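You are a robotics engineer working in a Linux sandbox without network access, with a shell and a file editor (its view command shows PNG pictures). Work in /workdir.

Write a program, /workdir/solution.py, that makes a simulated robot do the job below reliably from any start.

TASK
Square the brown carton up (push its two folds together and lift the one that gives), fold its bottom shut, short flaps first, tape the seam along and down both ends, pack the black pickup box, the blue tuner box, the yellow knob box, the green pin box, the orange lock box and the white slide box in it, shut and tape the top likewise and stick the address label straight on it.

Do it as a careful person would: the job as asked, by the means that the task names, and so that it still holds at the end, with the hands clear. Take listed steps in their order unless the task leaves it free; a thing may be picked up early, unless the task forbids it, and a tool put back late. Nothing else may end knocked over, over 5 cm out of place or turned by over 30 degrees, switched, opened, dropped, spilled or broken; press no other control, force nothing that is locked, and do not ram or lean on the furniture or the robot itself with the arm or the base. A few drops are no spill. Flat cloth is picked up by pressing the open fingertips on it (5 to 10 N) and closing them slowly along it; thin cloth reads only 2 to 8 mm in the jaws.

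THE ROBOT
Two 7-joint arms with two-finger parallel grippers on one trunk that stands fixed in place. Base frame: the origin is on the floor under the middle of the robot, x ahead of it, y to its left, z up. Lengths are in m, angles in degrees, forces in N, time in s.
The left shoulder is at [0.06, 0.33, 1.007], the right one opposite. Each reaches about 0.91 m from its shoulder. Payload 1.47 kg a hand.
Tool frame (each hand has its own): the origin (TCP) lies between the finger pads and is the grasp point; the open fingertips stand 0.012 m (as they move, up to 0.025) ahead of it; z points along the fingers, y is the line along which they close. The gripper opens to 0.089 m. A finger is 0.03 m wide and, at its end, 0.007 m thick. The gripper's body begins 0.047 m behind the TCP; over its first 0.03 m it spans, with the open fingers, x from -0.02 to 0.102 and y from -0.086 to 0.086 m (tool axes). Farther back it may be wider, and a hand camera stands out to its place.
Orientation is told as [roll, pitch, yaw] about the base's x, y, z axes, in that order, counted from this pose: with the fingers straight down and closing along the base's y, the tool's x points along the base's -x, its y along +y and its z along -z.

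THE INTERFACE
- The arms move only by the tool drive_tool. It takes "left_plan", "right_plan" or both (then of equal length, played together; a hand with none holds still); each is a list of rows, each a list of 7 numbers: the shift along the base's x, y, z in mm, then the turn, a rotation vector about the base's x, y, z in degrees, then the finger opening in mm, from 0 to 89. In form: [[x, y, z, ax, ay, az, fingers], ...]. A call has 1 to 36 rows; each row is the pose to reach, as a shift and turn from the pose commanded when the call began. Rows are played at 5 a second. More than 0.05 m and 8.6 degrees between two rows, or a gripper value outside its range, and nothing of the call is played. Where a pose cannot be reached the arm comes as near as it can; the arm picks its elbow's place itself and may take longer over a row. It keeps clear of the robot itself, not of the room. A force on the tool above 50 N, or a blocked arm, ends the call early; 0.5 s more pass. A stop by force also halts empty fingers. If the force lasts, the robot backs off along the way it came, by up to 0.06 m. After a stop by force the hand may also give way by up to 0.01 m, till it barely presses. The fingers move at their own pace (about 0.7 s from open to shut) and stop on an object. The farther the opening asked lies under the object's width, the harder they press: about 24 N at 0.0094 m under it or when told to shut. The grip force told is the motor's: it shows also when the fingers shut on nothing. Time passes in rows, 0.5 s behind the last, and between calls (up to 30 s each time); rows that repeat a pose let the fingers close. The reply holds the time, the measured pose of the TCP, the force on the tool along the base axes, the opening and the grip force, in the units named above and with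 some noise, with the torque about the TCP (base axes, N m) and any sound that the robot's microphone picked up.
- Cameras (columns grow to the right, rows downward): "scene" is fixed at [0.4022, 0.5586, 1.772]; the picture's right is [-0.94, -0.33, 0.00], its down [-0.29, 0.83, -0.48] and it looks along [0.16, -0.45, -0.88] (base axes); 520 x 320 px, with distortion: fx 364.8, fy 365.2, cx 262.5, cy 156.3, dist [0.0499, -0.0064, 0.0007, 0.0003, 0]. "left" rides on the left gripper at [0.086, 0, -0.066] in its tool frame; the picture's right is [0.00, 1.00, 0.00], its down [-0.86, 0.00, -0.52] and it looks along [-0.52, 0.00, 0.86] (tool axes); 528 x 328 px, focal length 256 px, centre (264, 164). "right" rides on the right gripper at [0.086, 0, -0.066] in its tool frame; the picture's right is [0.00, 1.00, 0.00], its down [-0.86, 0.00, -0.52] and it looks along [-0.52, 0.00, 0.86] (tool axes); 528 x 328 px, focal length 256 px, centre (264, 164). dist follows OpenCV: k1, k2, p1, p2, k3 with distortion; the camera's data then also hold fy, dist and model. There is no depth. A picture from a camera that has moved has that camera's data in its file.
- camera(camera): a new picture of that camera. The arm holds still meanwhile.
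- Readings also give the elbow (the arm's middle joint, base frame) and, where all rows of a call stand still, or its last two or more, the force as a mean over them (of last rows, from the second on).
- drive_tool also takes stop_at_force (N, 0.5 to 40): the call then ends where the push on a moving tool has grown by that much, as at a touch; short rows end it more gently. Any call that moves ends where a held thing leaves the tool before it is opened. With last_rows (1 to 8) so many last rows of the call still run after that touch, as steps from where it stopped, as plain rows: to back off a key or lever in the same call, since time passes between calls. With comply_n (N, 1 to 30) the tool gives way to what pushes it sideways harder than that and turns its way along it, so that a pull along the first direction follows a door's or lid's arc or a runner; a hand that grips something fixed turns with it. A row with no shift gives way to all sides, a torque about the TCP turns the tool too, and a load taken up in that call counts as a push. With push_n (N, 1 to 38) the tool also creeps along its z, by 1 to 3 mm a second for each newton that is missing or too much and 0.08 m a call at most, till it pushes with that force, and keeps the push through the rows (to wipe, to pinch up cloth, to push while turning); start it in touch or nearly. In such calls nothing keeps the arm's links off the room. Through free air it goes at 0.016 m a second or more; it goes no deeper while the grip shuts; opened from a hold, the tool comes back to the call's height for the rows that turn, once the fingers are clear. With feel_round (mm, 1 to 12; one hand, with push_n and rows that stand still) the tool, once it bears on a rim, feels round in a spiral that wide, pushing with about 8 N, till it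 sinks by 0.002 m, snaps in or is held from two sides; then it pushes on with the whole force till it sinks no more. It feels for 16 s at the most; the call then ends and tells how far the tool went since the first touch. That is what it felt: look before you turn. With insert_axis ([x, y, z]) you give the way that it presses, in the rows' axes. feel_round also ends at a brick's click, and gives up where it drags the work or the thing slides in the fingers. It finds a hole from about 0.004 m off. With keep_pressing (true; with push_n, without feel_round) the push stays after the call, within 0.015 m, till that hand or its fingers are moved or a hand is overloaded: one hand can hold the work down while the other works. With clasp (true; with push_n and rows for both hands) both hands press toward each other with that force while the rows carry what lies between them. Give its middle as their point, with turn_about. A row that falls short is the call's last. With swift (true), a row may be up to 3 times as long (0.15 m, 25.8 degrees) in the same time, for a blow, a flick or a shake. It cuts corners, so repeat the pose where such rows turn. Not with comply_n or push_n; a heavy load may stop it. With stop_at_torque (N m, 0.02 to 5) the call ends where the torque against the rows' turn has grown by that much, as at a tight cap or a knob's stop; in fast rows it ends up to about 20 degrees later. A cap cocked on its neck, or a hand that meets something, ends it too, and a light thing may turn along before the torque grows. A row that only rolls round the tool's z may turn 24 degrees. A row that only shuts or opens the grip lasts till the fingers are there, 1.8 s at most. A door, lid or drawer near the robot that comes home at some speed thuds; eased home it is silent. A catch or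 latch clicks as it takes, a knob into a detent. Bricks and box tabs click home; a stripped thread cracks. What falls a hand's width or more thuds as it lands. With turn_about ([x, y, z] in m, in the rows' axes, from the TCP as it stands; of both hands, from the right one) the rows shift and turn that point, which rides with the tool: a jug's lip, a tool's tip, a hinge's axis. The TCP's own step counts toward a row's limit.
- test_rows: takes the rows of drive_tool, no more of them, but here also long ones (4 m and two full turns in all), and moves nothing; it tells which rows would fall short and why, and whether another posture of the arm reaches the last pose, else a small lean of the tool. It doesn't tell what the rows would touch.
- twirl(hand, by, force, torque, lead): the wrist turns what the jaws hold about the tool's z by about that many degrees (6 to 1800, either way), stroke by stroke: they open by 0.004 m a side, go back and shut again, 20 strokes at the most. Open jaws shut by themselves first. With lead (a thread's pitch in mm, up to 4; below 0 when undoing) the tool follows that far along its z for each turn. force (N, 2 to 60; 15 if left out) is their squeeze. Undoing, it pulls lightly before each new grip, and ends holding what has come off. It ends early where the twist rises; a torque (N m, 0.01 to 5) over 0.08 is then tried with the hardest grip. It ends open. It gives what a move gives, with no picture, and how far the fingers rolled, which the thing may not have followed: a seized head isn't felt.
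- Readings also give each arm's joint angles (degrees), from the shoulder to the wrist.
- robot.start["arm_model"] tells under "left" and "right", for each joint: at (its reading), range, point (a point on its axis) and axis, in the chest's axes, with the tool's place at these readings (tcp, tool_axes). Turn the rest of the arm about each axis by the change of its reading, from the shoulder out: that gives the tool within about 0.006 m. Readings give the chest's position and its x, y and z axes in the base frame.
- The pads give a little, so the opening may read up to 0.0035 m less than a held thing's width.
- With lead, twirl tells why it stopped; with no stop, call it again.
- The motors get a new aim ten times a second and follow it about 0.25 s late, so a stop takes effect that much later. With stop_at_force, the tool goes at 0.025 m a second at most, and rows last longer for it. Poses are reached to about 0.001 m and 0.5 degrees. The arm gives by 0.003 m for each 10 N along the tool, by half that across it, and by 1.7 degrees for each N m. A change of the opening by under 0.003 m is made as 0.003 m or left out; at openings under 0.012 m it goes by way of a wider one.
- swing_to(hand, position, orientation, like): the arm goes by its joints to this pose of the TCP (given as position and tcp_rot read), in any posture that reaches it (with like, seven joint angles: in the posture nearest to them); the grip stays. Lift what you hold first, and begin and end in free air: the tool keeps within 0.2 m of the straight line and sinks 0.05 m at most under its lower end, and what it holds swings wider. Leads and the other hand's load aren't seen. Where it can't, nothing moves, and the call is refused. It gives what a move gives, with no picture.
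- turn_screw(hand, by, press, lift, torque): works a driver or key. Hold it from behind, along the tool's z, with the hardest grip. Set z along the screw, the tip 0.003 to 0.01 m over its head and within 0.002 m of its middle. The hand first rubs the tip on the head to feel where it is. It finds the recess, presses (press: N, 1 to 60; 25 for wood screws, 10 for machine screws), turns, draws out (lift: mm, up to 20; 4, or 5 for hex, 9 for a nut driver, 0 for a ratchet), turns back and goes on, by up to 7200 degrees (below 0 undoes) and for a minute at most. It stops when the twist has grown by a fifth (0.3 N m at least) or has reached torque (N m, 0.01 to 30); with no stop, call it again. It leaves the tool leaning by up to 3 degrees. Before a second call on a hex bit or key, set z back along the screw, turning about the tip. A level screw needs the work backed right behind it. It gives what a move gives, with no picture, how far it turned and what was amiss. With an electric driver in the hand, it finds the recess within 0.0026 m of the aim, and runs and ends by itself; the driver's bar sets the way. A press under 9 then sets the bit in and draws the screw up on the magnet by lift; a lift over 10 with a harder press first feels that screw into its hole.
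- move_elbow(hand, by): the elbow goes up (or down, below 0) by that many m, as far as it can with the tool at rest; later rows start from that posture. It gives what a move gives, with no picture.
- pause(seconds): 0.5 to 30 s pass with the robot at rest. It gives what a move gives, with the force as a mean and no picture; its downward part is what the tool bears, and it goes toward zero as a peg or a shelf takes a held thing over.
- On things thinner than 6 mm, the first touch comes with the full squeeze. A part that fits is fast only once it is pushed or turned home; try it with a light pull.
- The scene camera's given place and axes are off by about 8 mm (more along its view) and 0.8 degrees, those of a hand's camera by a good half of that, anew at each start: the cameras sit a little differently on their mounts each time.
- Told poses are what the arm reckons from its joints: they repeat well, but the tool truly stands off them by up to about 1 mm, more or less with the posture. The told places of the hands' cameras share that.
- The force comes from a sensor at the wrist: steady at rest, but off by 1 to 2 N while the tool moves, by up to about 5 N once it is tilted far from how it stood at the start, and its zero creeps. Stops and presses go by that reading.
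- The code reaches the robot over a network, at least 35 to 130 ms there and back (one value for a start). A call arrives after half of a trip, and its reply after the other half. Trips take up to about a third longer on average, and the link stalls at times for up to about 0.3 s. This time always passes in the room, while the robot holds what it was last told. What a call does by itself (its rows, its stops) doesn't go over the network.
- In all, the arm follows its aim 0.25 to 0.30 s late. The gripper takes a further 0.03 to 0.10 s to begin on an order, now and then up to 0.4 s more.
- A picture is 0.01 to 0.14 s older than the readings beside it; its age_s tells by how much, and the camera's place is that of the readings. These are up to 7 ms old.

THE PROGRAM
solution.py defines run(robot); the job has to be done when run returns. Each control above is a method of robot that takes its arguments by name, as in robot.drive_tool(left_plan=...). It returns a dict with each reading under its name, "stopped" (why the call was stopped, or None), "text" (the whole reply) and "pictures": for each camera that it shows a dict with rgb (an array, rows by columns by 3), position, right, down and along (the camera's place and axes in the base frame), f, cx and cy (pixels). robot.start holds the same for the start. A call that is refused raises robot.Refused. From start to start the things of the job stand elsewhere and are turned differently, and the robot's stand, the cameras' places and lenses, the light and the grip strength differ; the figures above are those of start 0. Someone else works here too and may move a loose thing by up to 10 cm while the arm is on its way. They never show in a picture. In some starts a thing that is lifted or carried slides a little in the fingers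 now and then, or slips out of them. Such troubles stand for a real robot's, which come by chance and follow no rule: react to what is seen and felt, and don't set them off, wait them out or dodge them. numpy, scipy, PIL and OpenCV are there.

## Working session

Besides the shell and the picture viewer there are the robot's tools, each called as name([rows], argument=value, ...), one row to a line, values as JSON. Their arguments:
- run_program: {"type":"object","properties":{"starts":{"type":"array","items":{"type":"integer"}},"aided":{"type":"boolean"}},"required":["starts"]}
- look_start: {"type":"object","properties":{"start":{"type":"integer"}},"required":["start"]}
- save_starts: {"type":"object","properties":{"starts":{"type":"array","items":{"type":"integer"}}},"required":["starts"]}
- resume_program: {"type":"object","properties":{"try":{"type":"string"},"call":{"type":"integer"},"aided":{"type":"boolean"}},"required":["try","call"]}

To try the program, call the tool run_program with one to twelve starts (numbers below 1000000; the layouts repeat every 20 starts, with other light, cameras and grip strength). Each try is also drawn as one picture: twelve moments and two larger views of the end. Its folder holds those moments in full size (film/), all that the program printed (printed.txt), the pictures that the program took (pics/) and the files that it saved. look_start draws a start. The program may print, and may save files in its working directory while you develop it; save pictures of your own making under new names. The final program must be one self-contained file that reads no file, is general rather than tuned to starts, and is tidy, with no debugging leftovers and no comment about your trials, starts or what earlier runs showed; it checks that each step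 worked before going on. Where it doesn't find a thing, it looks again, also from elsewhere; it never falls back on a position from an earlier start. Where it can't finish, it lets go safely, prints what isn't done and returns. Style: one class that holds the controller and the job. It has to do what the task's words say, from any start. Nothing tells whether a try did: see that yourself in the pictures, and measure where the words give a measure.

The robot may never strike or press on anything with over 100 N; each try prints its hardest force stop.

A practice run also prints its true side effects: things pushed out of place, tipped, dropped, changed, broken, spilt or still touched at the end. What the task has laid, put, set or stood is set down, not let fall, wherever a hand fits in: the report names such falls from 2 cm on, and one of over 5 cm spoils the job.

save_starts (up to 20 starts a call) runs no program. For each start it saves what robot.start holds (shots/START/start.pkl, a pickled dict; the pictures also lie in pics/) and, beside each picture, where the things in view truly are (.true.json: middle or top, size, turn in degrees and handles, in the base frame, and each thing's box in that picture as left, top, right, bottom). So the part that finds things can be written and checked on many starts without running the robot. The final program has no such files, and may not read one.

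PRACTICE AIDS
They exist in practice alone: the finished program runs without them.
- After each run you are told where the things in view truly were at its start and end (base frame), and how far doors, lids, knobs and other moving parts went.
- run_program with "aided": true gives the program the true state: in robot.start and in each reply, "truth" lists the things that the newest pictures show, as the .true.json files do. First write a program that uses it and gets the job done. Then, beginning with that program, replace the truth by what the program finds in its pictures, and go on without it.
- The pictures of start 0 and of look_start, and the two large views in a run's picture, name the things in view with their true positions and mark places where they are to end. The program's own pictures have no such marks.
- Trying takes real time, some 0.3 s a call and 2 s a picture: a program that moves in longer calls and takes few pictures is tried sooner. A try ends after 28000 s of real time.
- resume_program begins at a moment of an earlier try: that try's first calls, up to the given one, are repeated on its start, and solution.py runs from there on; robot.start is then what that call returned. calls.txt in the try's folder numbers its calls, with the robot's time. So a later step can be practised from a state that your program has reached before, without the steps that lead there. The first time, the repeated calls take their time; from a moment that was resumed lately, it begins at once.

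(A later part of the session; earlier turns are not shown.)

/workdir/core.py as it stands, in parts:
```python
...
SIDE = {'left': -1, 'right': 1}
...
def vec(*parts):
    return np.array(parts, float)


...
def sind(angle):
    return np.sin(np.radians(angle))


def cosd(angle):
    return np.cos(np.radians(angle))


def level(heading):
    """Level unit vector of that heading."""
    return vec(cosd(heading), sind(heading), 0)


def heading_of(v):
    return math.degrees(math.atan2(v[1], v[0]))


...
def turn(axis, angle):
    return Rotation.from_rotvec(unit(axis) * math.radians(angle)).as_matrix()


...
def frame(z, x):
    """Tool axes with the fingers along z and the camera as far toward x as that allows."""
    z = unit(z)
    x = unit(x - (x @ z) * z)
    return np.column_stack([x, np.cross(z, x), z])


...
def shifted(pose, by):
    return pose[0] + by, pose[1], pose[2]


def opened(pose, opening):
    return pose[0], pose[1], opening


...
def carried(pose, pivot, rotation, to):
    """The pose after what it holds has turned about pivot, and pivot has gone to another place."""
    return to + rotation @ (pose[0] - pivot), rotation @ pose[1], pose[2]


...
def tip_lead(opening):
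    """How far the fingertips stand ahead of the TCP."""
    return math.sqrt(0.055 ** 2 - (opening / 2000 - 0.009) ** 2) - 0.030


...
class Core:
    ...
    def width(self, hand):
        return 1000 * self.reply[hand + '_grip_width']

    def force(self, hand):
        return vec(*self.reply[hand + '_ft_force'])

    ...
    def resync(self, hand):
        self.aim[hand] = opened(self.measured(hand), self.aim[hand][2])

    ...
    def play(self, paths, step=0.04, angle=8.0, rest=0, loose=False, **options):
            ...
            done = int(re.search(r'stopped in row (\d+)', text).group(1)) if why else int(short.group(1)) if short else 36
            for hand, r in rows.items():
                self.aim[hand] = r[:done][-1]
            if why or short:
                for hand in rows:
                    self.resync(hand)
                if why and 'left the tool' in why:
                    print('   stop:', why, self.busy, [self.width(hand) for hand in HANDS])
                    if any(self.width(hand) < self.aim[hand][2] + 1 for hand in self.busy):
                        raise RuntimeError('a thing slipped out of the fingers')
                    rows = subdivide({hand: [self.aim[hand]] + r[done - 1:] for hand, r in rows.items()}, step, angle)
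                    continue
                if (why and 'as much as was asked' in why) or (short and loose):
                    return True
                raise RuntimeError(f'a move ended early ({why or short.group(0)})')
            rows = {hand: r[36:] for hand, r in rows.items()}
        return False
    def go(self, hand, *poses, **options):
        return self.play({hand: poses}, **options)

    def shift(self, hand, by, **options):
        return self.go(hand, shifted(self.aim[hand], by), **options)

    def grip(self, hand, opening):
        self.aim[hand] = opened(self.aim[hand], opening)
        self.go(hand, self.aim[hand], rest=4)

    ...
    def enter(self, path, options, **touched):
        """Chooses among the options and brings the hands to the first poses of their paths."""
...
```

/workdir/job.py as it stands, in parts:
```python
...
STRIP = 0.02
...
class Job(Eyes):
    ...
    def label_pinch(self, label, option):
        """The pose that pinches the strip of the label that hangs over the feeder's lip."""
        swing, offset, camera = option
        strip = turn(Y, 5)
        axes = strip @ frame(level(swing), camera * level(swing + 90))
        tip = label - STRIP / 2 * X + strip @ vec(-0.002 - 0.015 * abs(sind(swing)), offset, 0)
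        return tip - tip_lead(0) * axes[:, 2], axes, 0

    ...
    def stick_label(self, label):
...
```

```bash
cd /workdir && sed -n 420,640p job.py
```

```text
            poses = [shifted(clasp, 0.03 * Z - 0.04 * inward), shifted(clasp, -0.012 * inward), clasp]
            for share in np.linspace(0, 1, 5):
                rotation = turn(Z, share * (heading - self.heading)) @ turn(u, -90 * share)
                poses.append(carried(clasp, pivot, rotation, at_height(pivot + share * (to - pivot), pivot[2] + 0.04)))
            down = carried(clasp, pivot, rotation, to)
            clear = shifted(down, 0.025 * SIDE[hand] * level(heading))
            return poses + [down, clear, shifted(clear, 0.1 * Z)]

        options = [(swing, tilt) for tilt in (30, 20) for swing in (55, 70, 40, 85, 100)]
        chosen = self.enter(path, {'left': options, 'right': options}, carton=0, flaps=0)
        poses = {hand: path(hand, chosen[hand]) for hand in HANDS}
        for first, last, step in ((1, 2, 0.02), (2, 3, 0.003), (3, 8, 0.015), (8, 9, 0.008), (9, 11, 0.015)):
            self.play({hand: poses[hand][first:last] for hand in HANDS}, step=step, angle=6)
        self.lying = self.taped = True
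        self.see_carton(to - 0.006 * level(heading + 90), heading, 90, 0, 0)

    def set_upright(self):
        """Takes the lying carton by its upper long flap and stands it on its bottom."""
        spot, heading = self.work_place
        for _ in range(11):
            if np.linalg.norm((spot - 0.005 * Y - SHOULDER['left'])[:2]) < 0.795:
                spot = spot - 0.005 * Y
        to = at_height(spot, TABLE + SHUT + 0.05)

        def path(hand, option):
            poses = self.pinch_upright(hand, option, 90, to, heading)
            return poses + [shifted(poses[-1], -0.035 * Z)]

        ways = {'right': [(0, slant, camera) for slant in (0, -20, 20, -40) for camera in (1, -1)],
                'left': [(-0.02, slant, camera) for slant in (30, 45, 15) for camera in (1, -1)]}
        hand = min(ways, key=lambda hand: self.choose(path, {hand: ways[hand]}, carton=0, flaps=0)[0])
        poses = path(hand, self.enter(path, {hand: ways[hand]}, carton=0, flaps=0)[hand])
        self.go(hand, poses[1], step=0.02)
        self.pinch(hand)
        self.go(hand, *poses[3:], step=0.025, angle=6)
        self.shift(hand, -0.03 * Z, step=0.005, stop_at_force=4)
        self.let_go(hand)
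        self.lying = False
        self.see_carton(spot, heading)

    # ------------------------------------------------------------ packing

    def box_grasp(self, block, span, side, tilt, offset=0.0):
        """The pose that holds a box across one of its two level axes, with the camera on either side."""
        centre, heading, half = block
        camera = side * level(heading + 90 * (1 - span))
        axes, width = frame(sind(tilt) * camera - cosd(tilt) * Z, camera), 2000 * half[span]
        return centre + offset * camera + (half[2] - 0.014) * Z - axes[:, 2] * tip_lead(width), axes, width

    def carrying_path(self, block, grasp, margin, to, rotation, height):
        """Poses that take up a box, carry it at that height and set it down, turned, with its centre at to."""
        place, wide = carried(grasp, block[0], turn(Z, rotation), to), min(89, grasp[2] + margin)
        start, end = shifted(grasp, height * Z), shifted(place, (height + block[0][2] - to[2]) * Z)
        return [opened(backed(grasp, 0.07), wide), opened(grasp, wide),
                *[between(start, end, share) for share in np.linspace(0, 1, 5)], place]

    def packing_path(self, name, block, side, margin):
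        _, span, slot, floor, offset, tilt = BOXES[name]
        grasp = self.box_grasp(block, span, side, tilt, offset)
        to = at_height(self.on_carton(*slot, 0), TABLE + floor + block[2][2])
        return self.carrying_path(block, grasp, margin, to, heading_of(self.across) - heading_of(grasp[1][:, 0]), 0.185)

    def best_hand(self, name, path, options, **touched):
        """The lowest cost at which a hand can take the box along the path, and that hand."""
        return min((self.choose(path, {hand: options}, **touched, **{name: 0})[0], hand) for hand in HANDS)

    def packing_way(self, name, block):
        def path(hand, option):
            return self.packing_path(name, block, *option)

        options = [(side, margin) for margin in (20, 11) for side in (1, -1)]
        return *self.best_hand(name, path, options, carton=2, flaps=2), path, options, dict(carton=2, flaps=2)

    def moving_way(self, name):
        """The way to move a box that no hand can pack from where it is to a free spot from which one can."""
        block = self.blocks[name]
        others = [other for key, other in self.blocks.items() if key != name]
        footprint = np.array([(x, y, 0) for x in np.linspace(-1, 1, 5) for y in (-1, 0, 1)]) * block[2]
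        low, high = self.bare_table[:, 0].min(0), self.bare_table[:, 0].max(0)
        places = [(vec(x, y, block[0][2]), block[1] + rotation, block[2])
                  for x in np.arange(low[0], high[0], 0.025) for y in np.arange(low[1], high[1], 0.025)
                  if cv2.pointPolygonTest(self.bare_table, (x, y), True) > 0.025 for rotation in (0, 45, -45, 90)]

        def merit(place):
            points = np.pad(place[0] + footprint @ turn(Z, place[1]).T, ((0, 0), (0, 1)))
            room = min(block_gap(points, other) for other in others)
            reach = max(np.linalg.norm((place[0] - SHOULDER[hand])[:2]) for hand in HANDS)
            return min(room, 0.04) + min(block_gap(points, self.blocks['carton']), 0.11) / 3 - max(reach, 0.62) / 5 - (room < 0.006)

        best = None
        for place in sorted(places, key=merit, reverse=True)[:90:3]:
            def path(hand, option, place=place):
                span, side, tilt, margin = option
                return self.carrying_path(block, self.box_grasp(block, span, side, tilt), margin, place[0], place[1] - block[1], 0.05)

            options = [(span, side, tilt, margin) for tilt, margin in ((20, 18), (40, 18), (0, 12), (55, 12))
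                       for span in (1, 0) for side in (1, -1) if block[2][span] < 0.039]
            cost = self.packing_way(name, place)[0] if merit(place) > -0.5 else 99
            if cost < 6:
                moving, hand = self.best_hand(name, path, options)
                if best is None or cost + moving < best[0]:
                    best = cost + moving, hand, path, options, {}
                if best[0] < 5:
                    break
        return best

    def pack(self, name):
        self.blocks[name] = self.find_box(name, self.look(self.blocks[name][0]))
        way = self.packing_way(name, self.blocks[name])
        if way[0] > 6:
            moving = self.moving_way(name)
            print(f'   {name}: direct {way[0]:.1f}, relay', moving and (round(moving[0], 1), moving[1]))
            if moving and moving[0] < way[0]:
                self.carry(name, *moving[1:])
                way = self.packing_way(name, self.blocks[name])
        self.carry(name, *way[1:])
        self.find_box(name, self.pictures(way[1]))
        del self.blocks[name]

    def carry(self, name, hand, path, options, touched):
        poses = path(hand, self.enter(path, {hand: options}, **touched, **{name: 0})[hand])
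        self.find_box(name, self.pictures(hand, 'scene'))
        width = poses[-1][2]
        self.go(hand, poses[1], step=0.02)
        self.grip(hand, width - 10)
        self.busy.add(hand)
        poses = [opened(pose, width - 10) for pose in poses]
        self.go(hand, *poses[2:-1], step=0.025)
        self.go(hand, shifted(poses[-1], 0.012 * Z), step=0.02)
        self.go(hand, shifted(poses[-1], -0.008 * Z), step=0.003, stop_at_force=3)
        self.busy.discard(hand)
        self.grip(hand, width + 7)
        self.go(hand, opened(poses[-2], width + 7), step=0.02)
        centre, heading, half = self.blocks[name]
        rotation = poses[-1][1] @ poses[1][1].T
        self.blocks[name] = poses[-1][0] + rotation @ (centre - poses[1][0]), heading + heading_of(rotation[:, 0]), half

    # ------------------------------------------------------------ the label

    def label_pinch(self, label, option):
        """The pose that pinches the strip of the label that hangs over the feeder's lip."""
        swing, offset, camera = option
        strip = turn(Y, 5)
        axes = strip @ frame(level(swing), camera * level(swing + 90))
        tip = label - STRIP / 2 * X + strip @ vec(-0.002 - 0.015 * abs(sind(swing)), offset, 0)
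        return tip - tip_lead(0) * axes[:, 2], axes, 0

    def laying_path(self, hand, pinch, hinge, spot):
        """Poses that set the far edge of the label on the carton and unroll the rest of it about that edge."""
        toward = -SIDE[hand] * self.along
        rotation = turn(Z, heading_of(toward)) @ turn(Y, 45)
        edge = spot + 1.5 * STRIP * toward
        arc = [edge + 1.97 * STRIP * (sind(angle) * Z - cosd(angle) * toward) for angle in (50, 40, 30, 20, 11)]
        return [carried(pinch, hinge, rotation, point) for point in [arc[0] + 0.05 * Z] + arc]

    def take_label(self, hand, pinch):
        """Pinches the label and tries it with a light pull, again and again until it leaves its backing."""
        for up in [0.002, 0.001, 0.0025, 0.0015, 0.0] * 5:
            grasp = shifted(pinch, up * Z)
            self.go(hand, opened(grasp, 24), step=0.01, rest=2)
            unloaded = self.force(hand)
            self.grip(hand, 0)
            self.shift(hand, -0.002 * X, rest=2)
            pull = (self.force(hand) - unloaded) @ X
            print(f'   label up {1000 * up} width {self.width(hand)} pull {pull:.1f}')
            if pull < 1.3:
                return up
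            self.go(hand, grasp)
            self.grip(hand, 24)
        raise RuntimeError('the label does not come off its backing')

    def stick_label(self, label):
        hinge, spot = label - STRIP / 2 * X, self.on_carton(0, -0.03, SHUT)

        def fetch(hand, option):
            pinch = self.label_pinch(label, option)
            return [opened(backed(pinch, 0.05), 24), opened(pinch, 24), shifted(pinch, vec(-0.03, 0, 0.08))]

        options = [(swing, offset, camera) for swing, offset in ((0, 0), (0, 0.015), (-15, 0.015), (-30, 0.02), (15, -0.015)) for camera in (1, -1)]
        hand = min(HANDS, key=lambda hand: self.choose(fetch, {hand: options}, feeder=0)[0])
        other, toward = HANDS[hand == 'left'], -SIDE[hand] * self.along
        pinch = self.label_pinch(label, self.enter(fetch, {hand: options}, feeder=0)[hand])
        pinch = shifted(pinch, self.take_label(hand, pinch) * Z)
        self.busy.add(hand)
        self.shift(hand, vec(-0.02, 0, 0.02), step=0.005)
        self.shift(hand, vec(-0.01, 0, 0.06), step=0.015)
        self.debug('lifted')
        poses = self.laying_path(hand, pinch, hinge + (pinch[0] - self.label_pinch(label, options[0])[0]) * Z, spot)

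        def finger(option, along, across=0.0, up=0.0):
            tilt, camera = option
            return touching(frame(-sind(tilt) * toward - cosd(tilt) * Z, camera * self.across), spot + along * toward + across * self.across + up * Z, Z)

        def path(which, option):
            return poses if which == hand else [finger(option, 0.04, up=0.07)] * 5 + [finger(option, 0.022)]

        option = self.enter(path, {hand: [0], other: [(tilt, camera) for tilt in (40, 50) for camera in (1, -1)]}, carton=0, flaps=0)[other]
        self.debug('hover')
        self.go(hand, poses[1], step=0.01)
        self.debug('edge')
        self.go(hand, *poses[2:], step=0.004, rest=1)
        self.debug('laid')
        self.go(other, finger(option, 0.022, up=0.01), step=0.015, rest=2)
        unloaded = self.force(other)
        self.go(other, finger(option, 0.022), step=0.003)
        self.press(other, -Z, 5, unloaded, 0.0005)
        self.debug('pinned')
        self.grip(hand, 8)
        self.busy.discard(hand)
        self.debug('opened')
        self.go(hand, backed(self.aim[hand], 0.025), step=0.003)
        self.debug('backed')
        self.go(hand, backed(self.aim[hand], 0.08))
        self.debug('away')
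        for along in (0.02, 0, -0.02):
            for across in (0, -0.022, 0.022):
                self.go(other, shifted(self.aim[other], 0.012 * Z), finger(option, along, across, 0.012), finger(option, along, across), step=0.006)
                self.press(other, -Z, 6, unloaded, 0.0005)
            self.debug(f'pressed {along}')
        self.shift(other, 0.08 * Z)
        self.debug('done')
```

```bash
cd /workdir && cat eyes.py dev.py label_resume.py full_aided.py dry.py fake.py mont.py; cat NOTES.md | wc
```

```text
from core import *

# The carton: half sizes between the middles of its walls and outside, and heights from the middle of its walls.
HALF_LENGTH, HALF_WIDTH, CARD = 0.1072, 0.0717, 0.0035
OUTER = vec(0.109, 0.0735)
SHORT_HINGE, LONG_HINGE, FLAP, SHUT = 0.042, 0.046, 0.070, 0.0475
OPEN = LONG_HINGE + FLAP


def carton_panels(lying, taped, state):
    """The carton as slabs (centre, axes, half sizes): four walls, four loose flaps and the four at its other end.

    state holds x, y, heading, the angle between its walls and the loose flaps' angles: left, right, front, back.
    The loose flaps are on top or, if it lies, toward the robot."""
    x, y, heading, shear, *flaps = state
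    along, across = level(heading), level(heading + 90)
    back, out = (Z, -across) if lying else (across, Z)
    side = cosd(shear) * along + sind(shear) * back
    middle = vec(x, y, TABLE + (CARD + (HALF_WIDTH - CARD / 2) * sind(shear) if lying else SHUT if taped else OPEN))
    walls, loose, others = [], [], []
    for k, angle in enumerate(flaps):
        sign, short = k % 2 * 2 - 1, k < 2
        length, toward = (side, along) if short else (along, side)
        normal = sign * np.cross(length, out) * (1 if short else -1)
        reach, half = (HALF_LENGTH, HALF_WIDTH) if short else (HALF_WIDTH, HALF_LENGTH)
        centre, hinge = middle + sign * (reach - CARD / 2) * toward + CARD / 2 * normal, SHORT_HINGE if short else LONG_HINGE
        walls.append((centre, np.column_stack([length, out, normal]), (half - CARD / 2, hinge, CARD / 2)))
        for slabs, end, fold in ((loose, out, angle), (others, -out, 90 * taped)):
            flap = cosd(fold) * end - sind(fold) * normal
            slabs.append((centre + hinge * end + FLAP / 2 * flap, np.column_stack([length, flap, np.cross(length, flap)]),
                          (half - CARD, FLAP / 2, CARD / 2)))
    return [np.array(part) for part in zip(*walls, *loose, *others)]


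CORNERS = np.array([(x, y, z) for x in (-1, 1) for y in (-1, 1) for z in (-1, 1)])


def corners(centres, axes, halves):
    return centres[:, None] + (CORNERS * halves[:, None]) @ axes.transpose(0, 2, 1)


def bounding_block(points, heading):
    local = points.reshape(-1, 3) @ turn(Z, heading)
    return turn(Z, heading) @ (local.max(0) + local.min(0)) / 2, heading, np.ptp(local, axis=0) / 2


class Eyes(Core):

    def pictures(self, *cameras):
        arms = np.vstack([self.body(hand)[0] for hand in HANDS])
        return [dict(self.robot.camera(camera=camera)['pictures'][camera], camera=camera, arms=arms) for camera in cameras]

    def look(self, target, distance=0.36, hands=HANDS, other_way=0):
        """Pictures of the target from the hands' cameras and the scene's."""
        def path(hand, option):
            swing, elevation, roll = option
            return [view_pose(target, distance, heading_of(target - SHOULDER[hand]) + SIDE[hand] * swing, elevation, roll)]

        ways = [(25, 50), (0, 50), (25, 65), (-20, 55), (0, 65), (0, 80)]
        ways = ways[3 * other_way % 6:] + ways[:3 * other_way % 6]
        self.enter(path, {hand: [(*way, roll) for way in ways for roll in (0, 90, -90, 180)] for hand in hands})
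        return self.pictures(*hands, 'scene')

    def survey_pictures(self):
        """Pictures of the whole bench from five sides with each hand, which also show how the cameras sit."""
        pictures = []
        for azimuth, elevation, roll in ((0, 80, -60), (35, 62, 60), (0, 60, 0), (-60, 65, 0), (-35, 60, 100)):
            def path(hand, _):
                target = vec(0.56, 0.08 if hand == 'left' else -0.33, TABLE)
                return [view_pose(target, 0.48, -SIDE[hand] * azimuth, elevation, -SIDE[hand] * roll)]

            self.enter(path, {hand: [0] for hand in HANDS})
            pictures += self.pictures(*HANDS)
        return pictures + self.pictures('scene')
from core import *
class Dev:
    def shot(s,*cams):
        T={}
        for c in cams or ('scene',):
            r=s.robot.camera(camera=c); T.update({t['name']:t for t in r.get('truth',[])})
        s.truth=T; return T
    def tell(s,tag='',*cams):
        T=s.shot(*cams); c=T.get('brown carton',{}); short=lambda n:''.join(w[0] for w in n.split()[2:])
        print(f"<{tag}> carton {c.get('centre')} yaw {c.get('yaw')} tilt {c.get('tilt')} |",' '.join(f"{short(n)}={t['now']:.0f}" for n,t in T.items() if 'now' in t)); return T
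    def brief(s,tag='',hands=HANDS):
        r=s.reply
        print(f"[{tag}] t={r['clock']}",*[f"{h[0]}: p={r[h+'_position']} F={r[h+'_ft_force']} w={r[h+'_grip_width']}" for h in hands],*[l for l in r['text'].split('\n') if not l.startswith(('left_','right_','chest','clock')) and 'allow a turn' not in l])
    def explain(s,paths,start,touched=()):
        out=[]
        for h,p in paths.items():
            poses=[p[0]]+[between(a,b,k) for a,b in zip(p,p[1:]) for k in (.5,1)]
            run,short=follow(h,start[h][None],poses); run=run[:,0]
            shapes=np.array([s.body(h,r[None],p[2])[0] for r,p in zip(run,poses)])
            gaps={n:block_gap(shapes[:2*touched.get(n,99),4:],b) for n,b in s.blocks.items() if touched.get(n,99)}; gaps['table']=(shapes[:,8:-2,2]-shapes[:,8:-2,3]).min(-1)-TABLE
            column=np.array([(*(SHOULDER[o]-Z*d),0.055) for o in HANDS for d in (0,.1,.2)]); gaps['column']=ball_gap(shapes[:,10:],column)-0.02
            n=min(gaps,key=lambda n:gaps[n].min()); st=strain(h,run); k=st.argmax()
            out.append(f"{h[0]}: strain {st[k]:.1f}@{k/2}/{len(p)} q={run[k].round().astype(int).tolist()} short {1000*short[0]:.0f} {n} {1000*gaps[n].min():.0f}@{gaps[n].argmin()/2}")
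        return ' | '.join(out)
    def gap(s):
        a,b=s.body('left')[0],s.body('right')[0]; d=np.linalg.norm(a[:,None,:3]-b[None,:,:3],axis=-1)-a[:,None,3]-b[None,:,3]
        i,j=np.unravel_index(d.argmin(),d.shape); return f"q {s.joints('left').round().tolist()} {s.joints('right').round().tolist()} gap {1000*d.min():.0f} balls {i},{j}"
    def play(s,*a,**k):
        try: return Core.play(s,*a,**k)
        except RuntimeError as e: print('   !!',e,s.gap()); raise
        finally:
            odd=[l for l in s.reply['text'].split('\n') if l and not l.startswith(('left_','right_','chest','clock','heard: rip')) and 'allow a turn' not in l and 'as much as was asked' not in l]
            if odd: print('   text:',odd)
    loud=7; quiet=False
    def choose(s,path,options,**touched):
        import inspect
        r=Core.choose(s,path,options,**touched)
        who=[f.function for f in inspect.stack(0)[1:7] if f.function not in('enter','choose')][0]
        if inspect.stack(0)[1].function!='enter' and inspect.stack(0)[2].function!='enter': return r
        if not s.quiet or r[0]>s.loud: print(f"   {who}: {r[1] and [tuple(np.round(v,3).tolist()) if np.ndim(v) else v for v in r[1].values()]} cost {r[0]:.1f} {getattr(s,'note','')}")
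        if r[0]>s.loud and r[2]: print('      ',s.explain({h:path(h,o) for h,o in r[1].items()},r[2],touched))
        return r
import json,glob
def layout(n):
    T={}
    for f in sorted(glob.glob(f'/workdir/shots/{n}/**/*.true.json',recursive=True)):
        d=json.load(open(f)); d=d if isinstance(d,list) else d.get('things',d)
        T.update({t['name']:t for t in d})
    return T

import pickle
from scipy.optimize import least_squares
from eyes import *
BOXNAMES={'black':'black pickup box','blue':'blue tuner box','yellow':'yellow knob box','green':'green pin box','orange':'orange lock box','white':'white slide box'}
class Aided:
    """Truth in place of vision; dumps pictures with truth."""
    dump=0; known={}
    def pictures(s,*cams):
        arms=np.vstack([s.body(h)[0] for h in HANDS]); out=[]
        for c in cams:
            r=s.robot.camera(camera=c); out.append(dict(r['pictures'][c],camera=c,arms=arms,truth={t['name']:t for t in r.get('truth',[])}))
        return out
    def truth_of(s,P):
        T={}
        for p in P: T.update(p['truth'])
        s.known={**s.known,**T}; return T
    def keep(s,kind,P,**info):
        if getattr(s,'lastP',None) is not P:
            s.dump+=1; s.lastP=P; s.infos=[]
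        s.infos.append(dict(kind=kind,**info))
        pickle.dump(dict(clock=s.reply['clock'],infos=s.infos,pictures=[{**{k:v for k,v in p.items() if k!='rgb'},'png':cv2.imencode('.png',p['rgb'])[1]} for p in P]),open(f'look{s.dump:03}.pkl','wb'))
    def find_label(s,P):
        s.truth_of(P); s.L=vec(*s.known['address label']['centre']); s.keep('label',P,true=s.L); return s.L
    def find_gun(s,P):
        s.truth_of(P); t=s.known['red tape gun']; b=vec(*t['centre']),t['yaw']
        s.moved('gun',b); s.keep('gun',P,true=b,guess=getattr(s,'gun',None)); return b
    def moved(s,n,b):
        o=getattr(s,'gun',None) if n=='gun' else s.blocks.get(n)
        if o is not None and (np.linalg.norm(o[0]-b[0])>.004 or abs(wrap(o[1]-b[1],180))>4): print(f"   {n} is off by {(1000*(b[0]-o[0])).round()} mm, {wrap(b[1]-o[1],180):.0f} deg at t={s.reply['clock']}")
    def find_box(s,n,P):
        s.truth_of(P); t=s.known[BOXNAMES[n]]; b=vec(*t['centre']),t['yaw'],vec(*t['size'])/2
        if t['tilt']>3: print('   tilted',n,t['tilt'])
        s.moved(n,b); s.keep('box',P,name=n,true=b,guess=s.blocks.get(n)); return b
    def check_gun(s):
        P=s.pictures('right'); t=s.truth_of(P).get('red tape gun'); p,R,_=s.measured('right')
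        print('   gun in hand: width',s.width('right'),t and (1000*R.T@(vec(*t['centre'])-p)).round()); s.keep('held gun',P,true=t,pose=s.measured('right'))
    def find_flat_carton(s,P):
        t=s.truth_of(P)['brown carton']; s.state=vec(*(vec(*t['centre'])+.07*level(t['yaw']))[:2],t['yaw'],2,0,0,0,0); return s.find_carton(P,'flat carton')
    def find_carton(s,P,kind='carton'):
        T=s.truth_of(P); swap=s.taped; end='top' if s.taped else 'bottom'; other='bottom' if s.taped else 'top'
        W=['left','right','back','front'] if swap else ['left','right','front','back']
        names=[f'brown carton {w} wall'.replace(' front wall','') for w in W]+[f'brown carton {w} {e} flap' for e in (end,other) for w in W]
        seen=[k for k,n in enumerate(names) if n in T]; st=s.state.copy()
        for k in range(4):
            if names[4+k] in T: st[4+k]=T[names[4+k]]['now']
        for w,f in (('left',1),('right',1),('back',-1)):
            if f'brown carton {w} wall' in T:
                a=T[f'brown carton {w} wall']['now']; a=a if f>0 else 180-a; st[3]=180-a if swap else a
        def res(v): return (carton_panels(s.lying,s.taped,[*v,*st[3:]])[0][seen]-[T[names[k]]['centre'] for k in seen]).ravel()
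        r=least_squares(res,st[:3],x_scale=[.01,.01,1]); st[:3]=r.x
        print(f"  carton t={s.reply['clock']:.0f} {st[:2].round(3)} {st[2:].round(1)} off {(1000*(st-s.state)[:2]).round()} {(st-s.state)[2]:.1f} resid {1000*abs(r.fun).max():.1f}")
        s.keep(kind,P,true=st,guess=s.state.copy(),lying=s.lying,taped=s.taped); return st
import sys,os; sys.path.insert(0,'/workdir')
from job import *
from dev import Dev,Aided
class J(Aided,Dev,Job):
    def debug(s,tag):
        T=s.shot('scene','left','right'); t=T.get('address label',{})
        print(tag,t.get('centre'),'yaw',t.get('yaw'),'tilt',t.get('tilt'),t.get('foot_top_z'),[s.force(h).round(1).tolist() for h in HANDS],[round(s.width(h),1) for h in HANDS])
def run(robot):
    s=J(robot); L=vec(.72,.039,.9316)
    s.blocks['feeder']=(at_height(L+vec(.053,0,0),.891),0,vec(.06,.06,.04)); s.set_gun((at_height(L+vec(-.12,-.46,0),.879),3))
    s.blocks['leaflet'] = at_height(L + vec(0.16, 0.24, 0), TABLE + 0.1), 0, vec(0.06, 0.13, 0.125)
    s.lying,s.taped=False,True; s.set_carton([.536,-.148,-64,90,90,90,90,90])
    s.play({h:[opened(s.aim[h],0)] for h in HANDS},rest=4)
    s.stick_label(L); s.look(s.on_carton(0,0,SHUT),.25)
import sys; sys.path.insert(0,'/workdir')
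from job import *
from dev import Dev,Aided
class J(Aided,Dev,Job): quiet=True
def run(robot): J(robot).run()
"""Offline dry run of the whole job on all layouts: python dry.py [verbose layouts]"""
import sys,time,io,contextlib,inspect,traceback; sys.path.insert(0,'/workdir')
from job import *
from dev import Dev,layout,BOXNAMES
from fake import Fake
from multiprocessing import Pool
class D(Dev,Job):
    quiet=True; loud=6; fast=True
    def travel(s,goals):
        if not s.fast: return Job.travel(s,goals)
        for h,q in goals.items(): s.swing(h,q)
    def pinch(s,h): s.grip(h,0); s.busy.add(h)
    def press(s,*a): return 0
    def prise(s,move): move([(2,0)]); return .001
    def pictures(s,*c): return []
    def survey_pictures(s): return []
    def look(s,*a,**k): s.travel({h:s.home(h) for h in HANDS}); return []
    def find_label(s,P): return vec(*s.T['address label']['centre'])
    def find_gun(s,P):
        t=s.T.get('red tape gun') or dict(centre=s.find_label(0)+[-.12,-.46,-.053],yaw=3); return vec(*t['centre']),t['yaw']
    def find_box(s,n,P):
        t=s.T[BOXNAMES[n]]; return s.blocks.get(n) or (vec(*t['centre']),t['yaw'],vec(*t['size'])/2)
    def check_gun(s): pass
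    def find_flat_carton(s,P):
        t=s.T['brown carton']; return vec(*(vec(*t['centre'])+.07*level(t['yaw']))[:2],t['yaw'],2,0,0,0,0)
    def find_carton(s,P): return s.state
    def choose(s,*a,**k):
        r=Dev.choose(s,*a,**k); s.last=r[0]; return r
    def enter(s,*a,**k):
        try: return Job.enter(s,*a,**k)
        finally: s.costs.append((inspect.stack(0)[1].function,s.last))
def one(n):
    out=io.StringIO()
    with contextlib.redirect_stdout(out):
        s=D(Fake()); s.costs=[]; s.T=layout(n)
        try: s.run()
        except RuntimeError as e: print('   FAIL',e)
    return n,s.costs,'\n'.join(l for l in out.getvalue().split('\n') if ' roll ' not in l[:12])
if __name__=='__main__':
    verbose=[int(v) for v in sys.argv[1:]]
    with Pool() as p: R=p.map(one,verbose or range(20),1)
    for n,c,o in R: print(f'{n:2}',' '.join(f"{k.replace('fold_','').replace('bend_','')[:3]}{i}={v:.0f}" for i,(k,v) in enumerate(c) if v>4.5),*[w for w in ('lacks','!!','FAIL') if w in o])
    for n,c,o in R*bool(verbose): print(n,o)
"""Kinematic stand-in for the robot (offline dry runs)."""
from core import *
class Refused(Exception): pass
class Fake:
    Refused=Refused
    def __init__(s,q=None):
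        s.q={'left':vec(50.6,-26.7,-15.4,104.8,-7,101,-144.7),'right':vec(49.6,-17.3,-11.8,113.2,-3.5,83.7,-141.2)}
        if q: s.q={h:vec(*q[h]) for h in q}
        s.g={h:88.7 for h in HANDS}; s.calls=0; s.start=s.out(); s.log=[]
    def out(s):
        r={'stopped':None,'text':'','clock':0}; s.calls+=1
        for h in HANDS:
            _,_,p,R=chain(h,s.q[h][None])
            r.update({h+'_position':p[0].tolist(),h+'_tcp_rot':Rotation.from_matrix(R[0]@DOWN).as_euler('xyz',degrees=True).tolist(),h+'_grip_width':s.g[h]/1000,h+'_ft_force':[0,0,0],h+'_torque':[0,0,0],h+'_grip_force':0,h+'_joint angles':s.q[h].tolist()})
        return r
    def pause(s,seconds): return s.out()
    def swing_to(s,hand,position,orientation,like): s.q[hand]=vec(*like); return s.out()
    def drive_tool(s,**k):
        for h in HANDS:
            if h+'_plan' not in k: continue
            _,_,p,R=chain(h,s.q[h][None]); rows=np.array(k[h+'_plan'])
            run,short=follow(h,s.q[h][None],[(p[0],R[0],0)]+[(p[0]+r[:3]/1000,Rotation.from_rotvec(np.radians(r[3:6])).as_matrix()@R[0],r[6]) for r in rows])
            if short[0]>0.002 or joint_room(run[:,0]).min()<2: print(f'   !! {h} short {1000*short[0]:.0f} mm, joint room {joint_room(run[:,0]).min():.0f}')
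            s.q[h]=run[-1,0]; s.g[h]=rows[-1,6]
        return s.out()
import sys,cv2,numpy as np,pickle
def mont(ims,cols,scale=1):
    h=max(i.shape[0] for i in ims); w=max(i.shape[1] for i in ims)
    rows=(len(ims)+cols-1)//cols
    M=np.zeros((rows*h,cols*w,3),np.uint8)
    for k,i in enumerate(ims):
        M[k//cols*h:k//cols*h+i.shape[0],k%cols*w:k%cols*w+i.shape[1]]=i
    if scale!=1: M=cv2.resize(M,None,fx=scale,fy=scale,interpolation=cv2.INTER_CUBIC if scale>1 else cv2.INTER_AREA)
    return M
if __name__=='__main__':
    out,cols,scale=sys.argv[1],int(sys.argv[2]),float(sys.argv[3])
    ims=[]
    for f in sys.argv[4:]:
        i=cv2.imread(f); cv2.putText(i,'/'.join(f.split('/')[-3:]).replace('pics/',''),(4,14),0,0.45,(0,255,255),1); ims.append(i)
    cv2.imwrite(out,mont(ims,cols,scale))
     53    1717    9955
```

```bash
cd /workdir && cat solution.py; ls runs | tail -12
```

```text
import sys,os; sys.path.insert(0,'/workdir')
from job import *
from dev import Dev,layout
class J(Dev,Job): quiet=True
def run(robot):
    n=int(os.getcwd().split('start')[-1]); rng=np.random.default_rng(n)
    s=J(robot); T={t['name']:t for t in robot.start['truth']}; L=vec(*T['address label']['centre']); L[2]=.9314
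    for b in BOXES:
        t=([T[k] for k in T if k.startswith(b+' ')] or [None])[0]
        if t: s.blocks[b]=(vec(*t['centre']),t['yaw'],vec(*t['size'])/2)
    s.blocks['feeder']=(at_height(L+vec(.053,0,0),.891),0,vec(.06,.06,.04)); s.set_gun((at_height(L+vec(-.12,-.46,0),.879),3))
    s.play({h:[opened(s.aim[h],0)] for h in HANDS},rest=4)
    def pinch(side,opening=0,tilt=5,depth=18,up=0):
        z=cosd(tilt)*X-sind(tilt)*Z
        return L-.01*X+up/1000*Z-z*(.02-depth/1000+tip_lead(0)),frame(z,side*Y),opening
    def path(h,o): return [backed(pinch(o,24),.06),pinch(o,24)]
    H='left'; o=s.enter(path,{H:[1,-1]},feeder=0)[H]
    def settle(p):
        s.go(H,p,step=.01,rest=2); s.resync(H); s.go(H,p,rest=2)
    def free(F0):
        p=s.aim[H]; s.go(H,shifted(p,vec(-.0015,0,0)),rest=2); f=(s.force(H)-F0)[0]
        if abs(f)<1: s.go(H,shifted(p,vec(-.004,0,0)),rest=2); f=(s.force(H)-F0)[0]
        if abs(f)<1:
            t=s.shot('scene').get('address label'); print('FREE',t and (t['centre'],t['tilt'],t['foot_top_z'])); return True
        s.go(H,p)
    if n==0:
        settle(pinch(o,24,0,21.5)); F0=s.force(H); s.grip(H,0); p=s.aim[H]
        for dn in (4,8,12,16,20,24):
            s.go(H,shifted(p,-dn/1000*Z),step=.004,rest=3); f=s.force(H)-F0; t=s.shot('scene').get('address label'); print(dn,f.round(1),s.width(H),t and (t['centre'],t['tilt']))
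            if f[2]>33: break
        s.go(H,p,step=.004,rest=2)
        if free(F0): return
        s.grip(H,24)
    for k in range(60):
        c=dict(up=round(rng.choice([-1,1,1])*rng.uniform(1.5,6),1),depth=round(rng.uniform(16,20),1),tilt=int(rng.choice([0,5,15])))
        settle(pinch(o,24,**c)); F0=s.force(H); s.grip(H,0); z=(s.force(H)-F0)[2]
        print(*c.values(),f'z{z:.0f}',end=' | ')
        if abs(z)<1.5 and free(F0): return
        s.grip(H,24)
        if k%5==4:
            t=s.shot('scene').get('label feeder')
            if t: L[:2]=t['centre'][0]-.053,t['centre'][1]
079_start3
079_start7
080_start0
080_start11
080_start20
081_start0
082_start0
082_start11
082_start19
082_start20
082_start3
082_start31
```

```bash
cd /workdir
python - <<'E'
import re
s=open('job.py').read()
a=s.index("    def label_pinch(self"); b=s.index("    def stick_label(self")
new='''    def label_pinch(self, hinge, option):
        """The pose that pinches the strip of the label that hangs over the feeder's lip, up to the hinge."""
        swing, offset, camera = option
        strip = turn(Y, 15)
        axes = strip @ frame(level(swing), camera * level(swing + 90))
        tip = hinge + strip @ vec(-0.0015 - 0.015 * abs(sind(swing)), offset, 0)
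        return tip - tip_lead(0) * axes[:, 2], axes, 0

    def laying_path(self, hand, pinch, hinge, spot):
        """Poses that set the far edge of the label on the carton and unroll the rest of it about that edge."""
        toward = -SIDE[hand] * self.along
        rotation = turn(Z, heading_of(toward)) @ turn(Y, 35)
        edge = spot + 1.5 * STRIP * toward
        arc = [edge + 1.97 * STRIP * (sind(angle) * Z - cosd(angle) * toward) for angle in (50, 40, 30, 20, 11)]
        return [carried(pinch, hinge, rotation, point) for point in [arc[0] + 0.05 * Z] + arc]

    def take_label(self, hand, pinch):
        """Pinches the label a little above its plane and tries it with a light pull, until it leaves its backing."""
        for _ in range(60):
            nudge = vec(self.random.uniform(-0.001, 0.001), 0, self.random.uniform(0.0025, 0.0048))
            grasp = shifted(pinch, nudge)
            for _ in range(2):
                self.resync(hand)
                self.go(hand, opened(grasp, 24), step=0.01, rest=2)
            unloaded = self.force(hand)
            self.grip(hand, 0)
            free = abs(self.force(hand) - unloaded)[2] < 1.5
            for by in (0.0015, 0.0025):
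                if free:
                    self.shift(hand, -by * X, rest=2)
                    free = abs(self.force(hand) - unloaded)[0] < 1
            print(f'{(1000 * nudge[::2]).round(1)} w{self.width(hand):.1f}', end=' ')
            if free:
                return nudge
            self.go(hand, grasp)
            self.grip(hand, 24)
        raise RuntimeError('the label does not come off its backing')

'''
s=s[:a]+new+s[b:]
s=s.replace("pinch = self.label_pinch(label, option)\n            return [opened(backed","pinch = self.label_pinch(hinge, option)\n            return [opened(backed")
s=s.replace("""        pinch = self.label_pinch(label, self.enter(fetch, {hand: options}, feeder=0)[hand])
        pinch = shifted(pinch, self.take_label(hand, pinch) * Z)
        self.busy.add(hand)
""","""        pinch = self.label_pinch(hinge, self.enter(fetch, {hand: options}, feeder=0)[hand])
        pinch = shifted(pinch, self.take_label(hand, pinch) * X)
        self.busy.add(hand)
""")
s=s.replace("poses = self.laying_path(hand, pinch, hinge + (pinch[0] - self.label_pinch(label, options[0])[0]) * Z, spot)","poses = self.laying_path(hand, pinch, hinge, spot)")
open('job.py','w').write(s)
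s=open('core.py').read()
s=s.replace("if any(self.width(hand) < self.aim[hand][2] + 1 for hand in self.busy):","if any(self.width(hand) < self.aim[hand][2] + 0.15 for hand in self.busy):")
open('core.py','w').write(s)
E
cp label_resume.py solution.py
```

```text
(no output)
```

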